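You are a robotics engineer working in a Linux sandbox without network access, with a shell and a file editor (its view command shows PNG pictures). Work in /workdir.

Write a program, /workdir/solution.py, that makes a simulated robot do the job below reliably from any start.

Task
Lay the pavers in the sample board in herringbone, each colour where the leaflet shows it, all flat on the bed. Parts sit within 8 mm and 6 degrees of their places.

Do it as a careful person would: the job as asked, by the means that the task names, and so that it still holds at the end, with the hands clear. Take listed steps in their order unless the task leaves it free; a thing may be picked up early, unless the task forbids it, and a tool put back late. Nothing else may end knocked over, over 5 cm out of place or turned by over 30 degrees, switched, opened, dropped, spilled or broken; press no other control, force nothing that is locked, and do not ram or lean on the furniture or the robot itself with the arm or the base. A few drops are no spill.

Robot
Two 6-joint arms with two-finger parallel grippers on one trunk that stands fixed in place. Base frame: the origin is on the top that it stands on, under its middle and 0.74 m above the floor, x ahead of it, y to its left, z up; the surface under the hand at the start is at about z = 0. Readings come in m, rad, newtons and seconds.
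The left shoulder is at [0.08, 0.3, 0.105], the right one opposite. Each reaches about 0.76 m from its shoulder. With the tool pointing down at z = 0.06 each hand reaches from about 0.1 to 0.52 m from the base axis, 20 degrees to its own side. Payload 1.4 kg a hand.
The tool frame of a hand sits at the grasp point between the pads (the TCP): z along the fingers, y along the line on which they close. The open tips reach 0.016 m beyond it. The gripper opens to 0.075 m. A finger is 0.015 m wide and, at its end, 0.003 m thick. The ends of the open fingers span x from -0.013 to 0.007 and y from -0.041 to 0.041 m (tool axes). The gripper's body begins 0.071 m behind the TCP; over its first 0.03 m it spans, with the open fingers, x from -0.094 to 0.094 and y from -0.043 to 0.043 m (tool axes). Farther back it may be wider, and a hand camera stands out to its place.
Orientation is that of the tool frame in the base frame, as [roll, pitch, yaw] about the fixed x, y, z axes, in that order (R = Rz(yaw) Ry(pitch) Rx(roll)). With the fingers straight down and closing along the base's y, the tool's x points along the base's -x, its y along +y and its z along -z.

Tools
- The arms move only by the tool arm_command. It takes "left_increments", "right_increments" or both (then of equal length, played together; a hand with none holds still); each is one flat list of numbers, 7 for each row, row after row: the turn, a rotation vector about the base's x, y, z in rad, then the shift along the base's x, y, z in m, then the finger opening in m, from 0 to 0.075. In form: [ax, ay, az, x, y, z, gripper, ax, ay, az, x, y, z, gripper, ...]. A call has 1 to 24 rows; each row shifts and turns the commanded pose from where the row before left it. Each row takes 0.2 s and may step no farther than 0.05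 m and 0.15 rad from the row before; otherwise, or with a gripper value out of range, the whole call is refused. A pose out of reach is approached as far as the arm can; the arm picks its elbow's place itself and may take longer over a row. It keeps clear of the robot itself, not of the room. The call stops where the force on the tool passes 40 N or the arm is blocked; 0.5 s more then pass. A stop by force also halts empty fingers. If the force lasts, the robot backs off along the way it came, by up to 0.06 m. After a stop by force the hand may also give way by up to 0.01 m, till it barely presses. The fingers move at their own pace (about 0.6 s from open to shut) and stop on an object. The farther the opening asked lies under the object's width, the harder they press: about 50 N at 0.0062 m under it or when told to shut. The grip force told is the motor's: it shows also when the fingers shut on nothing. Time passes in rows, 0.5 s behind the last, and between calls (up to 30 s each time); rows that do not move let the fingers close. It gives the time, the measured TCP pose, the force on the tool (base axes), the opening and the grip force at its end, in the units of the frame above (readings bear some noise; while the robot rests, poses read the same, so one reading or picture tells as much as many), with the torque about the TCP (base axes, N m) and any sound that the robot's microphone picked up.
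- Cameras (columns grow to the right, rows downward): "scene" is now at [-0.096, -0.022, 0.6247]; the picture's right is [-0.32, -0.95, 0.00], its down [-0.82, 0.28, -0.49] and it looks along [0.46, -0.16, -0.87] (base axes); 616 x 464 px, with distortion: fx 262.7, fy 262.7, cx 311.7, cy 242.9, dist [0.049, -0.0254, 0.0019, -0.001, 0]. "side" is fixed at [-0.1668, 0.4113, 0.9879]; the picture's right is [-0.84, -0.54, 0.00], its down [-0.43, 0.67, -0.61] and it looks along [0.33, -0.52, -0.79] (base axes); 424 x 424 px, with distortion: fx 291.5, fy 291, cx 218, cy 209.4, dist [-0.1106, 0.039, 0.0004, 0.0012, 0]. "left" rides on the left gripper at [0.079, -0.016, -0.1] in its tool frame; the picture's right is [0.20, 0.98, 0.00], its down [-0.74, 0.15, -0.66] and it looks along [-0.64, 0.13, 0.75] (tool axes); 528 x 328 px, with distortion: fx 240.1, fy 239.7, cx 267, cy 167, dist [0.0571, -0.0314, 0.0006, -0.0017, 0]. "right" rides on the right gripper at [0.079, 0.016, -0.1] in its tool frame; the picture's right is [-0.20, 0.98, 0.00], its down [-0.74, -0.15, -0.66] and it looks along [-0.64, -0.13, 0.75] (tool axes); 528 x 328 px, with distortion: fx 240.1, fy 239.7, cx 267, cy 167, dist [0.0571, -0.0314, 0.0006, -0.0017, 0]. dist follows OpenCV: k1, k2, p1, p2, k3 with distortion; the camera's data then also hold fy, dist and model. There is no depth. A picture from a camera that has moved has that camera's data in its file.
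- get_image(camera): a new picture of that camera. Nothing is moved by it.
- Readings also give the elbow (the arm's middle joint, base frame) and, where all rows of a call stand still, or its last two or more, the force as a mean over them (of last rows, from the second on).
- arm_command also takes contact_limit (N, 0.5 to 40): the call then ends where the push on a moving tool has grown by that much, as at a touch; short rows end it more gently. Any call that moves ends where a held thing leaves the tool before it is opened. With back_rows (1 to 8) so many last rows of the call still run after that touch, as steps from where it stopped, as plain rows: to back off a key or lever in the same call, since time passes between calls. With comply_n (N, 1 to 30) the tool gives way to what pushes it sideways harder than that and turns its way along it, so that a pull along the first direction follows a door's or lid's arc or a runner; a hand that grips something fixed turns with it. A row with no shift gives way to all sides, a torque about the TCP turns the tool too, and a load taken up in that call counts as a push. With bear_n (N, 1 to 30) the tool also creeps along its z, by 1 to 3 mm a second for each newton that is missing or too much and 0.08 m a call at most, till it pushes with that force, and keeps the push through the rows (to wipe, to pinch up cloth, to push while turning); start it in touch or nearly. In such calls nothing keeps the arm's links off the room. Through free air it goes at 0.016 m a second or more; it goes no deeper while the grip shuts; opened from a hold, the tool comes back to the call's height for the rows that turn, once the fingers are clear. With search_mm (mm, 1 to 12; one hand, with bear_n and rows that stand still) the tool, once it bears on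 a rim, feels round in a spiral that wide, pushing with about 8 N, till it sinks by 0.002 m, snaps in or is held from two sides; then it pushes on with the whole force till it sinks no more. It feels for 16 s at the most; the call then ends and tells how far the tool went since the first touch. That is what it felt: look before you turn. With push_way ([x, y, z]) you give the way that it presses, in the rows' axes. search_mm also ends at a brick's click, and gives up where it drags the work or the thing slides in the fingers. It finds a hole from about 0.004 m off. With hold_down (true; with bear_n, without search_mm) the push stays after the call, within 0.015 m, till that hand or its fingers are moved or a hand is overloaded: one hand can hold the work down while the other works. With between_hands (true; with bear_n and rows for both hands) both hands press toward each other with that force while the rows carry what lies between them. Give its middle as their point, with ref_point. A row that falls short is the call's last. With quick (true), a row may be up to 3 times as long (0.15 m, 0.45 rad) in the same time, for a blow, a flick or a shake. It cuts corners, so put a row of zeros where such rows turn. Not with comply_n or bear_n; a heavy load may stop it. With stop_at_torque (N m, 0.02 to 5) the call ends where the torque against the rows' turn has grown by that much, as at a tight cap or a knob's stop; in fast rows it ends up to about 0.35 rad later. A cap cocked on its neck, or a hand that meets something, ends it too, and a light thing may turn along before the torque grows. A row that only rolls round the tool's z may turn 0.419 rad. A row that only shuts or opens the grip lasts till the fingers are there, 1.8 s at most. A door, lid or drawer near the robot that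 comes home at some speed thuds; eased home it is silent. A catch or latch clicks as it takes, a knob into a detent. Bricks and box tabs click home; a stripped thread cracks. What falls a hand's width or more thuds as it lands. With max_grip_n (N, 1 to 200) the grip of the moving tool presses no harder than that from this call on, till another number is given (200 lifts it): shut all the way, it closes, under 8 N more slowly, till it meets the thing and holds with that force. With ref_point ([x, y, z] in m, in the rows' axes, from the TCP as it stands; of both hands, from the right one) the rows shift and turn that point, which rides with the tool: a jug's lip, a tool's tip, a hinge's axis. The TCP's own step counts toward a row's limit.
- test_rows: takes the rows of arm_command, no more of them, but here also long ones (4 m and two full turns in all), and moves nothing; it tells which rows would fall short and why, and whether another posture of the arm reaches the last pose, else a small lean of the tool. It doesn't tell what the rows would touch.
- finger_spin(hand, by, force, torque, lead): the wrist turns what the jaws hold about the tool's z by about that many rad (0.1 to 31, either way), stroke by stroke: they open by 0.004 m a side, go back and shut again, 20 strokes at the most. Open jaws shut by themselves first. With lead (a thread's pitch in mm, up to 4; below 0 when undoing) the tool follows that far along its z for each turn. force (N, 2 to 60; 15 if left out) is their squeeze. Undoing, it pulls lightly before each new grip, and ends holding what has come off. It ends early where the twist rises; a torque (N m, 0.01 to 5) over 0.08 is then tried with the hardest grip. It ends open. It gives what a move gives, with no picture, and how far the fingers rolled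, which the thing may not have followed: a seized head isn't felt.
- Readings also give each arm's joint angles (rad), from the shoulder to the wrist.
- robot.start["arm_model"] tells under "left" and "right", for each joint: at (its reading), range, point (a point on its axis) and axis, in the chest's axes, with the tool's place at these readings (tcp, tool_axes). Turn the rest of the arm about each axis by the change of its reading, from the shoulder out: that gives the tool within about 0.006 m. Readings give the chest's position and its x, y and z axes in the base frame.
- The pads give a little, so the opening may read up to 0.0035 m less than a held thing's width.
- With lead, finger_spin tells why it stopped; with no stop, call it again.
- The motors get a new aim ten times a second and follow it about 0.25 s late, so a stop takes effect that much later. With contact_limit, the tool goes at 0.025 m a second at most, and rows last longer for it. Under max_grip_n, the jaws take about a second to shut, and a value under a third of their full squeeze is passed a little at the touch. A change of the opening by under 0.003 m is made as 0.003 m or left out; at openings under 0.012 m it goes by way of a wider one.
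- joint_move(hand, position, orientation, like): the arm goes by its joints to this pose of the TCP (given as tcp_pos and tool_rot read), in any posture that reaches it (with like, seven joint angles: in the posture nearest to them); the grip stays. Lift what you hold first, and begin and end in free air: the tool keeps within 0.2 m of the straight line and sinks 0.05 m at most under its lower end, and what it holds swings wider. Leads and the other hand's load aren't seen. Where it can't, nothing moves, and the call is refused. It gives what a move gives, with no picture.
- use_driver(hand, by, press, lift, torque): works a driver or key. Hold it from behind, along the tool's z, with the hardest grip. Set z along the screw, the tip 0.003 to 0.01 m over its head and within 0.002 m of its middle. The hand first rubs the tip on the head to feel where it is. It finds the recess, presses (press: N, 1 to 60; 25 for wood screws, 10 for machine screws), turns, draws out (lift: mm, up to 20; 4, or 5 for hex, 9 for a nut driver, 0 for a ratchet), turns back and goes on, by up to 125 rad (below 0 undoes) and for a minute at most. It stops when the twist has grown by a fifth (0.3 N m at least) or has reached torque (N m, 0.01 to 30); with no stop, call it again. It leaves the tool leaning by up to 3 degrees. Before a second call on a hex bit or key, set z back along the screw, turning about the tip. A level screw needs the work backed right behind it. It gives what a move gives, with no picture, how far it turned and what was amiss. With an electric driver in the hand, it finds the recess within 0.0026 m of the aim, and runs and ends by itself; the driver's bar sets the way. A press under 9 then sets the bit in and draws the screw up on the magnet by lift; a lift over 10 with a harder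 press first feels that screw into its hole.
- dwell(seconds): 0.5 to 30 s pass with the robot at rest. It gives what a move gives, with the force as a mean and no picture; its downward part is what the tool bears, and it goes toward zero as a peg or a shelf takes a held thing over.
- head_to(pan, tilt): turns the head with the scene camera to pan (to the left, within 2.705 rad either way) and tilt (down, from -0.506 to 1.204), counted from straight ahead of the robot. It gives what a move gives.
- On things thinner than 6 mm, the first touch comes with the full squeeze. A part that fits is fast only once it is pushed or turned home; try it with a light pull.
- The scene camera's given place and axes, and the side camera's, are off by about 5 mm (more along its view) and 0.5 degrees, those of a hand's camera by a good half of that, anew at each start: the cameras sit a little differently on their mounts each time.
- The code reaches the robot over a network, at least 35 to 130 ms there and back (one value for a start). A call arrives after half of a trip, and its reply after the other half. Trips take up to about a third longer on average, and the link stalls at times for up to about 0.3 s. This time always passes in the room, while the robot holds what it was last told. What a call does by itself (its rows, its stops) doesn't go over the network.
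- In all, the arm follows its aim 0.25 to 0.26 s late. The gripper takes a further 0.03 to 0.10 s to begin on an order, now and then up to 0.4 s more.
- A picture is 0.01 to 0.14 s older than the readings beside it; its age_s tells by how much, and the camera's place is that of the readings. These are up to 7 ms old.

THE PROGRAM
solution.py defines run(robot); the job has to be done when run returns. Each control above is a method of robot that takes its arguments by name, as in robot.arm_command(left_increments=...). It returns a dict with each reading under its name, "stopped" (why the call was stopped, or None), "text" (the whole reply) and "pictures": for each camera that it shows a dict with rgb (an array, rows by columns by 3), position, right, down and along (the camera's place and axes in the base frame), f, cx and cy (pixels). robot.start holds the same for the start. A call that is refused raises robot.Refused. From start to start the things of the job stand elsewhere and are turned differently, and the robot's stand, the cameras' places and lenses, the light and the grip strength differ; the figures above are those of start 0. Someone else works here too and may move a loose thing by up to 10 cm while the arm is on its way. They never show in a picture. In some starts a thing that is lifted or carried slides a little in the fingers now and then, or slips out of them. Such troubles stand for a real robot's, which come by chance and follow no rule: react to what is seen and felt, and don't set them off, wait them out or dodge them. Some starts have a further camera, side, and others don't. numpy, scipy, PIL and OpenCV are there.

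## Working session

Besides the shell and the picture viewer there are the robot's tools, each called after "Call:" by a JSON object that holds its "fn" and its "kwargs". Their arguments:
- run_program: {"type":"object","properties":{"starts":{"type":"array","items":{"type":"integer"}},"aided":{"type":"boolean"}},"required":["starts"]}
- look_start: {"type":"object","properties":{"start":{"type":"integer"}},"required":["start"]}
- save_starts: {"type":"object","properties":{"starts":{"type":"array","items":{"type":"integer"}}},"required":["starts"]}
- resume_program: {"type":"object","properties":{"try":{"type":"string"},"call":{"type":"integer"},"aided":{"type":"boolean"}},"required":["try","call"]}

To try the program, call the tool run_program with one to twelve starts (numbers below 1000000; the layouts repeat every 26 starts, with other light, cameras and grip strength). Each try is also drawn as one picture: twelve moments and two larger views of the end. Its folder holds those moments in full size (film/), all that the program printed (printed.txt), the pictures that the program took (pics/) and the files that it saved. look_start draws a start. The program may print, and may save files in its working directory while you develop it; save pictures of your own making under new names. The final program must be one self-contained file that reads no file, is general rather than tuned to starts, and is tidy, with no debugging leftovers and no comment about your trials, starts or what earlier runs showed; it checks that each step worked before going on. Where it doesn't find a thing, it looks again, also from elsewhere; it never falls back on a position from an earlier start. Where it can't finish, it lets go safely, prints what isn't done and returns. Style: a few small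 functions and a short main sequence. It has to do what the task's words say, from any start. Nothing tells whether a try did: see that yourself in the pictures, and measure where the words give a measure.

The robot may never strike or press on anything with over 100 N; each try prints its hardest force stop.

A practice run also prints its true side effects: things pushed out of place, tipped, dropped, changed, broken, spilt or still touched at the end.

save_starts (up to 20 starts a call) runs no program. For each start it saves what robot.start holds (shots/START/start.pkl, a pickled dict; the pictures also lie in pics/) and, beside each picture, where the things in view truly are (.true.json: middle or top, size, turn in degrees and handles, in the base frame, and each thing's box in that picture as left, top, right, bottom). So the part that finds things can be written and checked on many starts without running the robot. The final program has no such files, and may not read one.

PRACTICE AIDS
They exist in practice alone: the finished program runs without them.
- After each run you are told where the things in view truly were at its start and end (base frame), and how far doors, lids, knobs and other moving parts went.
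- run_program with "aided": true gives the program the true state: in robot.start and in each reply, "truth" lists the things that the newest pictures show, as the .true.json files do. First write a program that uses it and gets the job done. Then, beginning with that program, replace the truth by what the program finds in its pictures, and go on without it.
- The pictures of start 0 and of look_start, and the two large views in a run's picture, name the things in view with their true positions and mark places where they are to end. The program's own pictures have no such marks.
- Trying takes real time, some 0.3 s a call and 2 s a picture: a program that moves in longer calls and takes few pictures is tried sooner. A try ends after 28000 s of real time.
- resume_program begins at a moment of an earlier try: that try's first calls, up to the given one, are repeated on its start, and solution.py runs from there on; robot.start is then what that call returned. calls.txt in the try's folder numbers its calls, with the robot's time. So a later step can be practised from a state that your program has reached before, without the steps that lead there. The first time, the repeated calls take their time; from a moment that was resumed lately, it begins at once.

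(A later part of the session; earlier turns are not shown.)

View /tmp/a.png

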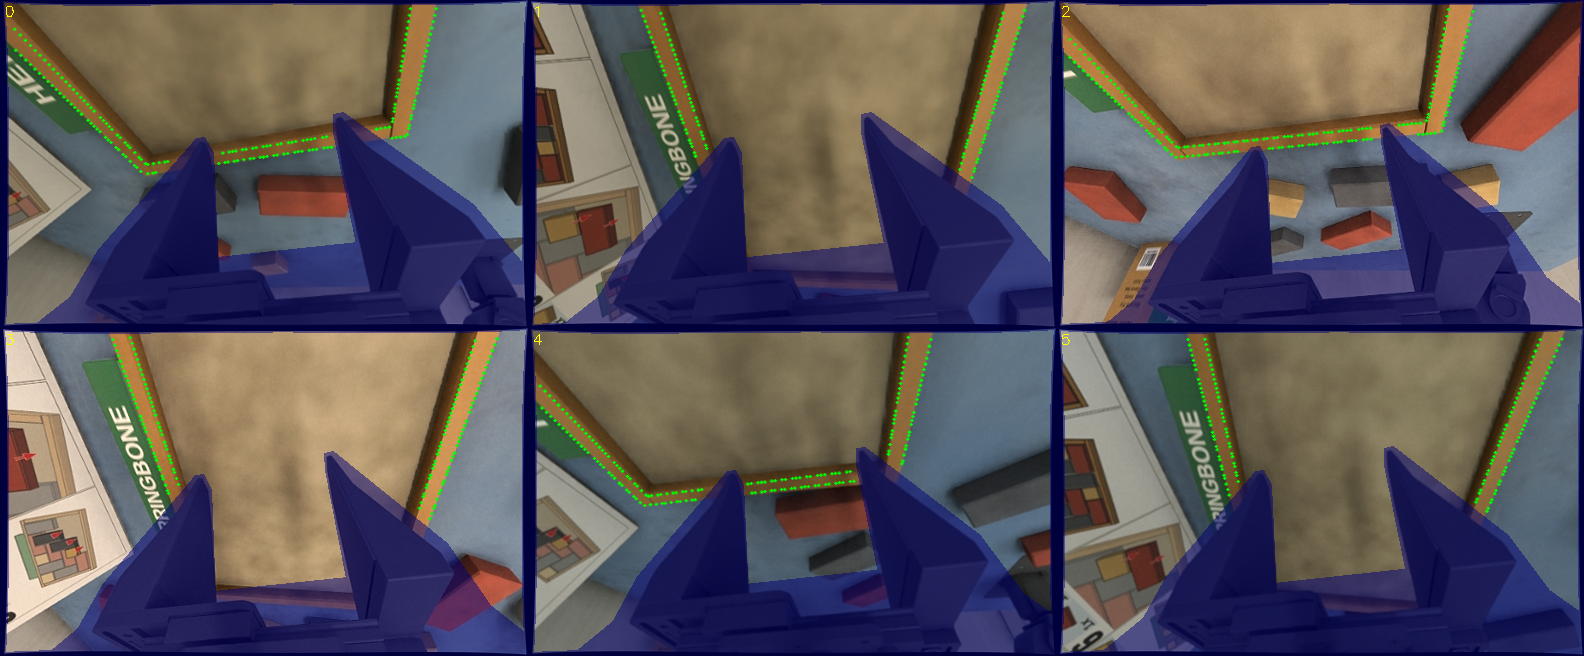

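```bash
cd /workdir && ls && ls dev src runs && cat src/a_base.py src/b_vision.py
```

```text
__pycache__
dev
pics
runs
shots
solution.py
src
start0
dev:
exp1.py
exp2.py
exp3.py
exp4.py
exp_common.py
kin.py
lib.py
mk.sh
mont.py
mot.py
t1.py
t10.py
t11.py
t12.py
t13.py
t2.py
t3.py
t4.py
t5.py
t6.py
t7.py
t8.py
t9.py
truth.py
u1.py
u2.py
u3.py
vis.py

runs:
003_start19
004_start19
005_start19
006_start11
006_start23
006_start9
007_start19

src:
a_base.py
b_vision.py
c_arm.py
d_world.py
e_plan.py
f_steps.py
z_debug.py
"""Lay the pavers in the sample board in herringbone, in the order of the leaflet.

The head camera finds the board and the pavers. Each paver is gripped by its top edge and steered
by the hand camera, which fits box models to the edges in its pictures. Units: m and rad.
"""
import cv2
import numpy as np
from numpy.linalg import inv, norm
from scipy import ndimage
from scipy.spatial.transform import Rotation

# ---------------------------------------------------------------- the job

WIDTH, THICK, CHAMFER, PITCH = 0.05, 0.025, 0.003, 0.052
LENGTH = {"red": 0.102, "dark": 0.102, "buff": 0.05}
INNER, RIM, RIM_TOP, BED = np.array([0.157, 0.105]), 0.012, 0.026, 0.012
LAID_TOP = BED + THICK

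# The leaflet's steps, seen with the board's label on top: colour, column and row of the middle.
# Dark pavers stand upright in that view. The last two numbers move a paver by so many mm to the
# right and up, closer to those before it, which leaves room for the ones that go in between.
PATTERN = [
    ("buff", 0, 0, -0.5, 0.3), ("dark", 0, 1.5, -0.5, 1.3), ("dark", 1, 0.5, -1.7, 0.3),
    ("buff", 2, 0, -2.9, 0.3), ("red", 3.5, 0, -3.5, 0.3), ("red", 2.5, 1, -2.9, 1.3),
    ("dark", 5, 0.5, 0.5, 0.3), ("red", 1.5, 2, -1.7, 2.0), ("red", 0.5, 3, -0.5, 0.7),
    ("dark", 4, 1.5, 1.0, 1.3), ("dark", 3, 2.5, 0.7, 0.7), ("buff", 2, 3, 0.0, 0.7),
    ("buff", 5, 2, 0.3, 1.3), ("red", 4.5, 3, 0.0, 0.7),
]


class GiveUp(Exception):
    """The job cannot go on."""


# ---------------------------------------------------------------- poses (4 x 4 matrices)

def twist(step):
    """The pose of a shift and a rotation vector, six numbers."""
    place = np.eye(4)
    place[:3, 3] = step[:3]
    place[:3, :3] = cv2.Rodrigues(np.array(step[3:], float))[0]
    return place


def untwist(place):
    return np.r_[place[:3, 3], Rotation.from_matrix(place[:3, :3]).as_rotvec()]


def pose(x=0.0, y=0.0, z=0.0, roll=0.0, pitch=0.0, yaw=0.0):
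    cr, cp, cy, sr, sp, sy = *np.cos([roll, pitch, yaw]), *np.sin([roll, pitch, yaw])
    return np.array([[cy * cp, cy * sp * sr - sy * cr, cy * sp * cr + sy * sr, x],
                     [sy * cp, sy * sp * sr + cy * cr, sy * sp * cr - cy * sr, y],
                     [-sp, cp * sr, cp * cr, z], [0, 0, 0, 1]])


def apply(place, points):
    return np.asarray(points) @ place[:3, :3].T + place[:3, 3]


def planar(shift, turn):
    """The doubt about the pose of a thing that lies flat."""
    return np.array([shift, shift, 0, 0, 0, turn])


def spatial(shift, turn):
    return np.repeat([shift, turn], 3)


# ---------------------------------------------------------------- things and pictures

# Lightness and two hues (see tones), each less that of the table.
TONES = {"table": (0, 0, 0), "sand": (0.04, 0.41, 0.79), "wood": (-0.1, 0.66, 1.27),
         "green": (-0.5, -0.49, 0.45), "red": (-0.33, 1.19, 1.12), "dark": (-0.33, 0.24, 0.31),
         "buff": (0.14, 0.51, 1.09), "white": (0.7, 0.24, 0.35)}
CORNERS = np.array([[x, y, z] for x in (-1, 1) for y in (-1, 1) for z in (-1, 1)], float)
EDGES = [(i, j) for i in range(8) for j in range(i) if i ^ j in (1, 2, 4)]
SIDE_SHADE = 0.4


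def tones(rgb):
    """Colours as lightness and two hues; light and colour cast only add a constant to them."""
    return np.log(rgb + 8) @ np.float32([[1 / 3, 1.5, 0.75], [1 / 3, -1.5, 0.75], [1 / 3, 0, -1.5]])


def sample(image, pixels):
    flat = pixels.reshape(-1, pixels.shape[-2], 2).astype(np.float32)
    found = cv2.remap(image, flat, None, cv2.INTER_LINEAR)
    return found.reshape(pixels.shape[:-1] + image.shape[2:])


class Thing:
    """A rigid thing made of boxes, each with its middle, half size, colour and side shade."""

    def __init__(self, kind, place, half, boxes, outlined):
        self.kind, self.place, self.half, self.boxes = kind, place, np.array(half), boxes
        points, ways = [], []
        for middle, size, _, _ in boxes[:outlined]:
            for a, b in (middle + CORNERS * size)[EDGES,]:
                count = max(int(norm(b - a) / 0.003), 1)
                points += list(a + np.outer(np.arange(count) + 0.5, b - a) / count)
                ways += [(b - a) / count] * count
        self.points, self.ways = np.array(points), np.array(ways)

    def corners(self):
        return apply(self.place, CORNERS * self.half)


def new_paver(kind, place):
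    half = np.array([LENGTH[kind], WIDTH, THICK]) / 2
    body = ([0, 0, -CHAMFER / 2], half - [0, 0, CHAMFER / 2], kind, SIDE_SHADE)
    crown = ([0, 0, half[2] - CHAMFER / 2], [*half[:2] - CHAMFER, CHAMFER / 2], kind, 0)
    return Thing(kind, place, half, [body, crown], 2)


def new_board(place):
    """The board, with its origin on the table under its middle and y toward its label."""
    (a, b), z = INNER, RIM_TOP / 2
    boxes = [([0, s * (b + RIM / 2), z], [a + RIM, RIM / 2, z], "wood", SIDE_SHADE) for s in (1, -1)]
    boxes += [([s * (a + RIM / 2), 0, z], [RIM / 2, b, z], "wood", SIDE_SHADE) for s in (1, -1)]
    boxes += [([0, 0, BED / 2], [a, b, BED / 2], "sand", 0),
              ([0, b + RIM + 0.0165, 0.01], [0.1, 0.0165, 0.01], "green", 0)]
    return Thing("board", place, [a + RIM, b + RIM, RIM_TOP], boxes, 4)


class View:
    """A picture freed of distortion. Its camera sits at mount on a holder that is at place."""

    def __init__(self, picture):
        self.focal = np.array([picture["f"], picture.get("fy", picture["f"])])
        self.centre = np.array([picture["cx"], picture["cy"]])
        lens = np.vstack([np.c_[np.diag(self.focal), self.centre], [0, 0, 1]])
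        size = picture["rgb"].shape[1::-1]
        dist = np.array(picture.get("dist", np.zeros(5)), float)
        source, _ = cv2.initUndistortRectifyMap(lens, dist, None, lens, size, cv2.CV_32FC2)
        self.rgb = cv2.remap(np.float32(picture["rgb"]), source, None, cv2.INTER_CUBIC).clip(0, 255)
        self.usable = np.uint8(((source > 1) & (source < np.subtract(size, 2))).all(2))
        axes = Rotation.from_matrix(np.c_[picture["right"], picture["down"], picture["along"]])
        self.place, self.mount = twist([*picture["position"], *axes.as_rotvec()]), np.eye(4)

    def camera(self):
        return self.place @ self.mount

    def project(self, points):
        local = apply(inv(self.camera()), points)
        return local[..., :2] / np.maximum(local[..., 2:], 0.003) * self.focal + self.centre

    def paint(self, image, points, value):
        """Fill the outline of a convex body in an image of this view's size."""
        cv2.fillConvexPoly(image, cv2.convexHull(np.int32(self.project(points).round())), value)

    def render(self, scene, pixels):
        """The depth and the tones that the scene would show at these pixels."""
        camera = self.camera()
        rays = np.c_[(pixels - self.centre) / self.focal, np.ones(len(pixels))] @ camera[:3, :3].T
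        depth, tone = camera[2, 3] / np.maximum(-rays[:, 2], 1e-3), np.zeros_like(rays)
        for thing in scene:
            slow, eye = 1 / (rays @ thing.place[:3, :3] + 1e-12), apply(inv(thing.place), camera[:3, 3])
            for middle, size, colour, shade in thing.boxes:
                mid, span = (middle - eye) * slow, size * abs(slow)
                enter = (mid - span).max(1)
                hit = (enter > 0) & (enter < depth) & (enter < (mid + span).min(1))
                upward = abs(thing.place[2, :3])[(mid - span)[hit].argmax(1)]
                depth[hit], tone[hit] = enter[hit], TONES[colour] - np.outer(1 - upward, [shade, 0, 0])
        return depth, tone


# ---------------------------------------------------------------- fitting models to edges

def visible_edges(view, scene, things):
    """Points on the things' visible edges: place, owner, pixel, normal and step in tone."""
    points = np.vstack([apply(t.place, t.points) for t in things])
    ways = np.vstack([t.ways @ t.place[:3, :3].T for t in things])
    owner = np.repeat(range(len(things)), [len(t.points) for t in things])
    pixels, depth = view.project(points), apply(inv(view.camera()), points)[:, 2]
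    along = view.project(points + ways) - pixels
    length = norm(along, axis=1) + 1e-9
    inside = sample(cv2.erode(view.usable, np.ones((7, 7)), borderValue=0), pixels) > 0
    keep = inside & (depth > 0.03) & (np.diff(np.cumsum(length) // 5, prepend=0) > 0)
    normals = along[:, ::-1] * [1, -1] / length[:, None]
    points, owner, pixels, depth, normals = (a[keep] for a in (points, owner, pixels, depth, normals))
    seen, tone = view.render(scene, np.vstack([pixels, pixels + normals, pixels - normals]))
    _, ahead, behind = np.split(tone, 3)
    keep = (seen[:len(depth)] > depth - 0.0007) & (norm(ahead - behind, axis=1) > 0.12)
    return [a[keep] for a in (points, owner, pixels, normals, ahead - behind)]


def edge_scores(view, pixels, normals, steps, reach):
    """Along each normal: how like the expected step the picture is, and where its edges peak."""
    offsets = np.arange(-reach - 2, reach + 2.1, 0.5)
    lines = pixels[:, None] + offsets[:, None] * normals[:, None]
    along = normals[:, None, ::-1] * [-1, 1]
    rgb = np.mean([sample(view.rgb, lines + k * along) for k in (-2, -1, 0, 1, 2)], 0)
    usable, tone = sample(view.usable, lines), tones(rgb)
    found, size = tone[:, 8:] - tone[:, :-8], norm(steps, axis=1)[:, None]
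    agree = np.maximum(np.einsum("ntc,nc->nt", found, steps) / size, 0)
    score = np.minimum(agree / (0.6 * size), 1) * (agree / (norm(found, axis=2) + 1e-6)) ** 2
    slope = norm(rgb[:, 5:-1] - rgb[:, 1:-5], axis=2)
    a, b, c = slope[:, :-2], slope[:, 1:-1], slope[:, 2:]
    peak = (b >= a) & (b > c)
    where = offsets[4:-4] + 0.25 * peak * (a - c) / np.minimum(a - 2 * b + c, -1e-6)
    return score * usable[:, 8:] * usable[:, :-8] * peak, where


def coarse_step(effect, score, reach):
    """Search at random for the step, in units of the doubt, that brings most points onto edges."""
    basis, gain, ways = np.linalg.svd(effect, full_matrices=False)
    basis, ways, gain = (basis * gain)[:, :6], ways[:6], gain[:6] / np.sqrt(len(effect)) + 1e-9
    random = np.random.default_rng(0)
    trials = random.normal(size=(4000, 6)) * 1.3
    for blur in np.geomspace(reach / 6, 1, 6):
        spread = ndimage.maximum_filter1d(score, int(4 * blur) | 1, mode="constant")
        spread = np.pad(ndimage.gaussian_filter1d(spread, blur), ((0, 0), (1, 1)))
        index = (2 * (trials @ basis.T + reach) + 1.5).astype(int).clip(0, spread.shape[1] - 1)
        value = spread[np.arange(len(spread)), index].mean(1) - 0.003 * (trials ** 2).sum(1)
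        best = trials[np.argsort(-value)[:60]]
        trials = np.vstack([best, best.repeat(25, 0)
                            + random.normal(size=(1500, 6)) * np.minimum(0.5, 0.5 * blur / gain)])
    return best[0] @ ways


def fine_step(effect, score, where, done):
    """Robust least squares on the edges nearby. Gives the step and each point's support."""
    step = np.zeros_like(done)
    for width in np.geomspace(2, 0.7, 6):
        weight = score * np.exp(-0.5 * ((where - (effect @ step)[:, None]) / width) ** 2)
        weight /= weight.sum(1, keepdims=True) + 0.08
        support, scaled = weight.sum(1), effect.T / (1.5 * width) ** 2
        step = np.linalg.solve(scaled * support @ effect + np.eye(len(done)),
                               scaled @ (weight * where).sum(1) - done)
    return step, support


def align(view, scene, doubt, reaches=(40, 12, 4, 4)):
    """Move the things in doubt, and the view if it is there too, till their edges meet the
    picture's. Gives for each thing the share of its visible edges that the picture bears out."""
    things = [mover for mover in doubt if mover is not view]
    first, sigma = [mover.place for mover in doubt], np.concatenate(list(doubt.values()))
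    done = np.zeros(len(sigma))
    for reach in reaches:
        points, owner, pixels, normals, steps = visible_edges(view, scene, things)
        if len(points) < 10:
            return dict.fromkeys(things, 0)
        pull = np.stack([((view.project(points + 1e-4 * axis) - pixels) * normals).sum(1) / 1e-4
                         for axis in np.eye(3)], 1)
        effect = []
        for mover in doubt:
            local = pull @ mover.place[:3, :3]
            sign = -1 if mover is view else (owner == things.index(mover))[:, None]
            effect.append(sign * np.c_[local, np.cross(apply(inv(mover.place), points), local)])
        effect = np.hstack(effect) * sigma
        score, where = edge_scores(view, pixels, normals, steps, reach)
        if reach > 5:
            step = coarse_step(effect, score, reach)
        else:
            step, support = fine_step(effect, score, where, done)
        done += step
        for mover, place, change in zip(doubt, first, (done * sigma).reshape(-1, 6)):
            mover.place = place @ twist(change)
    return {t: support[owner == k].sum() / max((owner == k).sum(), 10) for k, t in enumerate(things)}


# ---------------------------------------------------------------- finding things on the table

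CELL = 0.004
GRID = np.stack(np.meshgrid(np.arange(-0.2, 0.85, CELL), np.arange(-0.95, 0.95, CELL), [0],
                            indexing="ij"), -1)[:, :, 0]


def colour_masks(view):
    """A mask for each colour, judged against the table, which is the bluest large area."""
    tone = tones(cv2.GaussianBlur(view.rgb, (0, 0), 0.7))
    usable = tone[view.usable > 0]
    table = np.median(usable[usable[:, 2] < np.quantile(usable[:, 2], 0.25)], 0)
    misfit = [norm((tone - table - known) * [0.3, 1, 1], axis=2) for known in TONES.values()]
    nearest = np.argmin(misfit, 0)
    return {name: np.float32(nearest == k) * view.usable for k, name in enumerate(TONES)}


def from_above(view, mask, height):
    return sample(mask, view.project(GRID + [0, 0, height]))


def band(half, yaw, inner, outer):
    """A filter that averages over what lies between two margins around a turned rectangle."""
    count = int((norm(half[:2]) + 0.03) / CELL)
    grid = np.moveaxis(np.mgrid[-count:count + 1, -count:count + 1], 0, -1) * CELL
    beyond = (abs(grid @ pose(yaw=yaw)[:2, :2]) - half[:2]).max(2)
    inside = np.float32((beyond > inner) & (beyond <= outer))
    return inside / inside.sum()


def matches(half, layers, least):
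    """Poses (x, y, yaw) of a rectangle where the weighted bands of the layers sum up best."""
    yaws = np.arange(0, np.pi, np.pi / 24)
    scores = np.array([sum(cv2.filter2D(layer, -1, sum(w * band(half, yaw, a, b) for a, b, w in bands))
                           for layer, bands in layers) for yaw in yaws])
    best, found = scores.max(0), []
    while best.max() > least and len(found) < 8:
        cell = np.unravel_index(best.argmax(), best.shape)
        found.append(pose(*GRID[cell], yaw=yaws[scores[:, cell[0], cell[1]].argmax()]))
        best[norm(GRID - GRID[cell], axis=2) < 1.6 * half[1]] = 0
    return found


def find_board(view, masks):
    """The board in this view, and how well it fits."""
    tan = from_above(view, masks["wood"] + masks["buff"] + masks["sand"], RIM_TOP)
    filled = tan + from_above(view, masks["red"] + masks["dark"], RIM_TOP)
    layers = [(tan, [(-RIM, 0, 0.7), (0.015, 0.03, -0.7)]), (filled, [(-1, 0, 0.3)])]
    for place in matches(INNER + RIM, layers, 0.55)[:1]:
        label = np.mgrid[-0.11:0.11:0.004, 0.12:0.16:0.004, 0.016:0.017].reshape(3, -1).T
        turns = [place, place @ pose(yaw=np.pi)]
        green = [sample(masks["green"], view.project(apply(turn, label))).mean() for turn in turns]
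        board = new_board(turns[np.argmax(green)])
        fit = align(view, [board], {board: planar(0.01, 0.05) + spatial(0.002, 0.005)}, (12, 4, 4))[board]
        if np.ptp(green) > 0.03:
            board.place = pose(*board.place[:2, 3], yaw=untwist(board.place)[5])
            return board, fit
    return None, 0


def find_pavers(view, masks):
    """The pavers that lie flat on the table in this view, each with how well it fits."""
    table = np.maximum(*(from_above(view, masks["table"], z) for z in (0, THICK)))
    found = []
    for kind in LENGTH:
        mask = masks[kind] + (masks["wood"] + masks["sand"] if kind == "buff" else 0)
        foot = np.minimum(*(from_above(view, mask, z) for z in (0.002, THICK - CHAMFER)))
        layers = [(foot, [(-1, -0.002, 0.8), (0.004, 0.012, -0.6)]), (table, [(0.004, 0.016, 0.2)])]
        for place in matches(np.array([LENGTH[kind], WIDTH]) / 2, layers, 0.62):
            paver = new_paver(kind, pose(z=THICK / 2) @ place)
            found.append((paver, align(view, [paver], {paver: planar(0.005, 0.1)}, (4, 4))[paver]))
    return found
```

```bash
cd /workdir && cat src/c_arm.py src/d_world.py
```

```text
# ---------------------------------------------------------------- the arms

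UPPER_ARM, FOREARM, FOREARM_BEND, NECK, SHOULDER = 0.264, 0.2522, 0.2402, 0.074, (0.02, 0.105)
DOWN = pose(pitch=np.pi)
WRIST_TO_TOOL = DOWN @ pose(0.044, 0, 0.1663)
LOWEST = np.array([-2.4, -1.0, 0.36, -1.52, -1.5, -2.04])
HIGHEST = np.array([2.4, 2.0, 2.95, 1.52, 1.5, 2.04])
FRICTION = np.array([5, 15, 9, 6, 8, 9]) * 1e-3  # how far each joint trails its command
BIAS_DOUBT = np.repeat([0.035, 0.012], [6, 3])  # errors of the joints' readings and of the foot
PARKED = np.array([0, -0.5, 1.7, 0.6, 0, 0])
OPEN, TRAVEL_HEIGHT = 0.075, 0.095

# A finger in the tool frame, y counted from its pad: its lowest point, the tip's outline as the
# hand camera sees it, and its hull. BAR is the gripper's body.
TIP = np.array([-2, 0, 15.5]) * 1e-3
TIP_OUTLINE = np.array([(8.3, 5.3, -14), (8.2, 1.8, 12.2), (8.2, -0.6, 12.2), (-3.5, -0.8, 14.5),
                        (-14, -0.8, 0)]) * 1e-3
FINGER = np.array([(9, 3, 14), (9, -2, 14), (-4, -2, 16), (-45, -2, -50), (9, 26, -52), (9, 26, -90),
                   (9, 0, -90)]) * 1e-3
BAR = np.array([(x, y, z) for x, z in ((5, -58), (30, -100)) for y in (-60, 60)]) * 1e-3


def tool_at(joints):
    """The tool's pose in the frame of the arm's foot."""
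    yaw, shoulder, elbow, wrist, side, roll = joints
    fore, tilt = shoulder + elbow - FOREARM_BEND, shoulder + elbow + wrist - np.pi
    links, angles = np.array([UPPER_ARM, FOREARM, -NECK]), np.array([shoulder, fore, tilt])
    out, up = SHOULDER[0] + links @ np.sin(angles), SHOULDER[1] + links @ np.cos(angles)
    return pose(yaw=yaw) @ pose(out, 0, up, side, tilt) @ pose(yaw=roll) @ WRIST_TO_TOOL


def joints_at(tool):
    """The inverse of tool_at, also for arrays of poses. Out of reach, the elbow is straight."""
    x, y, z = np.moveaxis((tool @ inv(WRIST_TO_TOOL))[..., :3, :], (-2, -1), (0, 1))
    yaw = np.arctan2(y[3], x[3])
    x, y = x * np.cos(yaw) + y * np.sin(yaw), y * np.cos(yaw) - x * np.sin(yaw)
    tilt = np.arctan2(x[2], z[2])
    out, up = x[3] + NECK * np.sin(tilt) - SHOULDER[0], z[3] + NECK * np.cos(tilt) - SHOULDER[1]
    cosine = (out ** 2 + up ** 2 - UPPER_ARM ** 2 - FOREARM ** 2) / (2 * UPPER_ARM * FOREARM)
    bend = np.arccos(np.clip(cosine, -1, 1))
    shoulder = np.arctan2(out, up) - np.arctan2(FOREARM * np.sin(bend), UPPER_ARM + FOREARM * np.cos(bend))
    elbow = bend + FOREARM_BEND
    return np.stack([yaw, shoulder, elbow, tilt + np.pi - shoulder - elbow,
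                     -np.arcsin(np.clip(y[2], -1, 1)), np.arctan2(y[0], y[1])], -1)


def row_between(a, b):
    """The turn and shift of an arm_command row that leads from one tool pose to another."""
    return np.r_[untwist(b @ inv(a))[3:], b[:3, 3] - a[:3, 3]]


def both_fingers(points, opening):
    return [(points + [0, opening / 2, 0]) * [1, side, 1] for side in (-1, 1)]


def fingertip_shift(view, opening):
    """How far the fingertips lie from where the view, placed at the origin, has them; or None."""
    grey, shifts = view.rgb.mean(2), np.mgrid[-12:12.1:0.5, -12:12.1:0.5].reshape(2, -1).T
    effects, found = [], []
    for side, outline in zip((-1, 1), both_fingers(TIP_OUTLINE, opening)):
        corners, pixels, outward = view.project(outline), [], []
        for a, b in zip(corners, corners[1:]):
            count = max(int(norm(b - a) / 1.5), 2)
            pixels += list(a + np.outer(np.arange(count) + 0.5, b - a) / count)
            outward += [(b - a)[::-1] * [-side, side] / norm(b - a)] * count
        pixels = pixels + shifts[:, None]
        contrast = np.tanh((sample(grey, pixels + outward) - sample(grey, pixels - outward)) / 25).mean(1)
        if contrast.max() < 0.35:
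            return None
        found += list(np.average(shifts, 0, np.maximum(contrast - 0.9 * contrast.max(), 0)))
        effects += list((view.project(outline[1] + np.eye(3) * 1e-3) - corners[1]).T * 1e3)
    shift = np.linalg.lstsq(effects, found, rcond=None)[0]
    return shift if norm(effects @ shift - found) < 2 else None


class Arm:
    """An arm with its hand camera. It learns from its pictures where its tool truly is."""

    def __init__(self, robot, side):
        self.robot, self.side = robot, side
        self.foot = pose(*np.add(robot.start["arm_model"][side]["point"][0], robot.start["chest position"])[:2])
        self.read(robot.start)
        self.command, self.heading, self.grip = self.joints, np.zeros(6), OPEN
        self.bias, self.certainty = np.zeros(9), np.diag(BIAS_DOUBT ** -2)
        self.fix = None  # what the last picture showed beyond the bias, good till the next long move
        self.mount = inv(self.foot @ tool_at(self.joints)) @ View(robot.start["pictures"][side]).place
        self.tip_shifts = []
        self.held, self.hold = None, None  # the paver in the fingers and its pose in the tool frame

    def read(self, reply):
        tool = pose(*reply[self.side + "_tcp_pos"], *reply[self.side + "_tool_rot"])
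        self.joints, self.opening = joints_at(inv(self.foot) @ tool), reply[self.side + "_opening"]

    def model(self, bias):
        return pose(*bias[6:]) @ self.foot @ tool_at(self.joints + bias[:6])

    def place(self):
        return self.model(self.bias) if self.fix is None else self.model(self.bias) @ self.fix

    def joints_for(self, place):
        place = place if self.fix is None else place @ inv(self.fix)
        return joints_at(inv(pose(*self.bias[6:]) @ self.foot) @ place) - self.bias[:6]

    def play(self, commands):
        """Send joint commands as rows. False if the arm was stopped or fell short."""
        tools = [tool_at(joints) for joints in [self.command, *commands]]
        rows = [[*row_between(a, b), self.grip] for a, b in zip(tools, tools[1:])]
        for first in range(0, len(rows), 24):
            reply = self.robot.arm_command(**{self.side + "_increments": np.ravel(rows[first:first + 24]).tolist()})
            self.read(reply)
            if reply["stopped"] or any("out of reach" in key for key in reply):
                self.command, self.heading = self.joints, np.zeros(6)
                return False
        self.command = commands[-1]
        return True

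    def move(self, *goals, pace=0.03):
        """Go through joint angles at so many m a row, leading each joint by its sag and friction."""
        sag = self.command - self.joints - FRICTION * self.heading
        start, commands = self.joints, []
        for goal in goals:
            self.heading = np.where(abs(goal - start) > 0.003, np.sign(goal - start), self.heading)
            tools = [tool_at(joints) for joints in np.linspace(start, goal, 9)]
            rows = np.array([row_between(a, b) for a, b in zip(tools, tools[1:])])
            count = 8 * max(norm(rows[:, :3], axis=1).max() / 4, norm(rows[:, 3:], axis=1).max()) / pace
            commands += list(np.linspace(start, goal, int(count) + 2) + sag + FRICTION * self.heading)
            start = goal
        return self.play(np.clip(commands + commands[-1:], LOWEST, HIGHEST))

    def go(self, place, pace=0.01):
        return self.move(self.joints_for(place), pace=pace)

    def drawn_in(self, place):
        """The pose near this one from which the arm can swing round over everything."""
        out = place[:2, 3] - self.foot[:2, 3]
        return pose(*out * min(0.3 / norm(out) - 1, 0), max(TRAVEL_HEIGHT - place[2, 3], 0)) @ place

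    def travel(self, place):
        """A long move from above one place to above another, drawn in on the way."""
        self.fix = None
        way = [self.joints_for(p) for p in (self.drawn_in(self.place()), self.drawn_in(place), place)]
        near = abs(way[-1][0] - self.joints[0]) < 0.3 and self.place()[2, 3] < 0.2
        return self.move(*way[2 * near:])

    def park(self, joints=PARKED):
        if abs(self.joints - joints).max() > 0.15:
            self.fix = None
            self.move(self.joints_for(self.drawn_in(self.place())), joints, pace=0.035)

    def set_grip(self, opening):
        self.grip = opening
        self.play([self.command])

    def lift(self, height):
        """Straight up; a second time, since the sag changes with the load."""
        goal = pose(z=height) @ self.place()
        self.go(goal)
        self.go(goal)

    def holding(self):
        return abs(self.opening - WIDTH) < 0.006

    def picture(self):
        """A view from the hand camera with the fingers masked."""
        view = View(self.robot.get_image(camera=self.side)["pictures"][self.side])
        view.place, view.mount = np.eye(4), self.mount
        if self.opening > 0.07 and len(self.tip_shifts) < 9:
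            shift = fingertip_shift(view, self.opening)
            self.tip_shifts += [] if shift is None else [shift]
        if self.tip_shifts:
            view.mount = pose(*-np.median(self.tip_shifts, 0)) @ self.mount
        for part in [*both_fingers(FINGER, self.opening), BAR]:
            view.paint(view.usable, part, 0)
        view.place = self.place()
        return view

    def sensitivity(self):
        """How the tool's pose changes with each part of the bias."""
        back = inv(self.model(self.bias))
        return np.array([untwist(back @ self.model(self.bias + step)) for step in np.eye(9) * 1e-4]).T / 1e-4

    def doubt(self):
        if self.fix is not None:
            return spatial(0.002, 0.008)
        effect = self.sensitivity()
        return np.sqrt(np.diag(effect @ inv(self.certainty) @ effect.T) + spatial(0.005, 0.015) ** 2)

    def learn(self, seen):
        """Take in that the tool was seen at this pose."""
        if self.fix is None:
            effect = self.sensitivity()
            weighted = effect.T / spatial(0.004, 0.012) ** 2
            self.certainty = 0.9 * self.certainty + 0.1 * np.diag(BIAS_DOUBT ** -2) + weighted @ effect
            self.bias = self.bias + inv(self.certainty) @ weighted @ untwist(inv(self.place()) @ seen)
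        self.fix = inv(self.model(self.bias)) @ seen


# ---------------------------------------------------------------- what stands where

HEAD_PANS, HEAD_TILT = (0.8, 0, -0.8), 1.05
STRETCHED = np.array([0, 0.3, 0.65, 0.8, 0, 0])


class World:
    """The robot, and all that it knows of the table."""

    def __init__(self, robot):
        self.robot = robot
        self.arms = [Arm(robot, side) for side in ("left", "right")]
        self.board, self.laid, self.loose = None, [], []
        self.clear = np.zeros(GRID.shape[:2], bool)  # where nothing tall stands
        self.blocked = None  # how deep each cell lies in what is not clear

    def scene(self):
        return [self.board, *self.laid, *self.loose]


def gap(things, points):
    """The least distance, seen from above, from each point to the things; below 0 inside one."""
    return np.min([(abs(apply(inv(thing.place), points) - middle) - size)[..., :2].max(-1)
                   for thing in things for middle, size, _, _ in thing.boxes], 0)


def head_views(world):
    """Pictures of the whole table, with the arms in two postures so that they hide nothing."""
    for posture in (STRETCHED, PARKED):
        for arm in world.arms:
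            arm.park(posture)
        for pan in HEAD_PANS[::1 if posture is PARKED else -1]:
            world.robot.head_to(pan=pan, tilt=HEAD_TILT)
            world.robot.dwell(seconds=0.5)
            yield View(world.robot.get_image(camera="scene")["pictures"]["scene"])


def survey(world):
    """Find the board, the loose pavers and the free part of the table afresh."""
    boards, pavers = [], []
    for view in head_views(world):
        masks = colour_masks(view)
        found = [(thing, fit) for thing, fit in [find_board(view, masks), *find_pavers(view, masks)] if fit > 0.68]
        things = [thing for thing, _ in found]
        if things:
            align(view, things, {view: spatial(0.005, 0.01), **dict.fromkeys(things, planar(0.05, 0.1))}, (4, 4, 4))
        for thing, fit in found:
            (boards if thing.kind == "board" else pavers).append((fit, thing))
            view.paint(masks["table"], apply(thing.place, CORNERS * (thing.half + 0.006)), 1)
        world.clear |= from_above(view, masks["table"], 0) > 0.5
    if boards:
        board = max(boards, key=lambda pair: pair[0])[1]
        if world.board is None or norm(board.corners() - world.board.corners(), axis=1).max() > 0.025:
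            for paver in world.laid:
                paver.place = board.place @ inv(world.board.place) @ paver.place
            world.board = board
    if world.board is None:
        raise GiveUp("the board is not to be seen")
    world.loose = []
    for _, paver in sorted(pavers, key=lambda pair: -pair[0]):
        if gap(world.scene(), paver.place[:3, 3]) > 0.005:
            world.loose.append(paver)
    world.clear |= gap([world.board], GRID) < 0.01
    world.blocked = np.float32(ndimage.distance_transform_edt(~world.clear) * CELL)


def blocked_depth(world, points):
    cells = ((points[..., :2] - GRID[0, 0, :2]) / CELL).round().astype(int).clip(0, np.subtract(GRID.shape[:2], 1))
    return world.blocked[cells[..., 0], cells[..., 1]]
```

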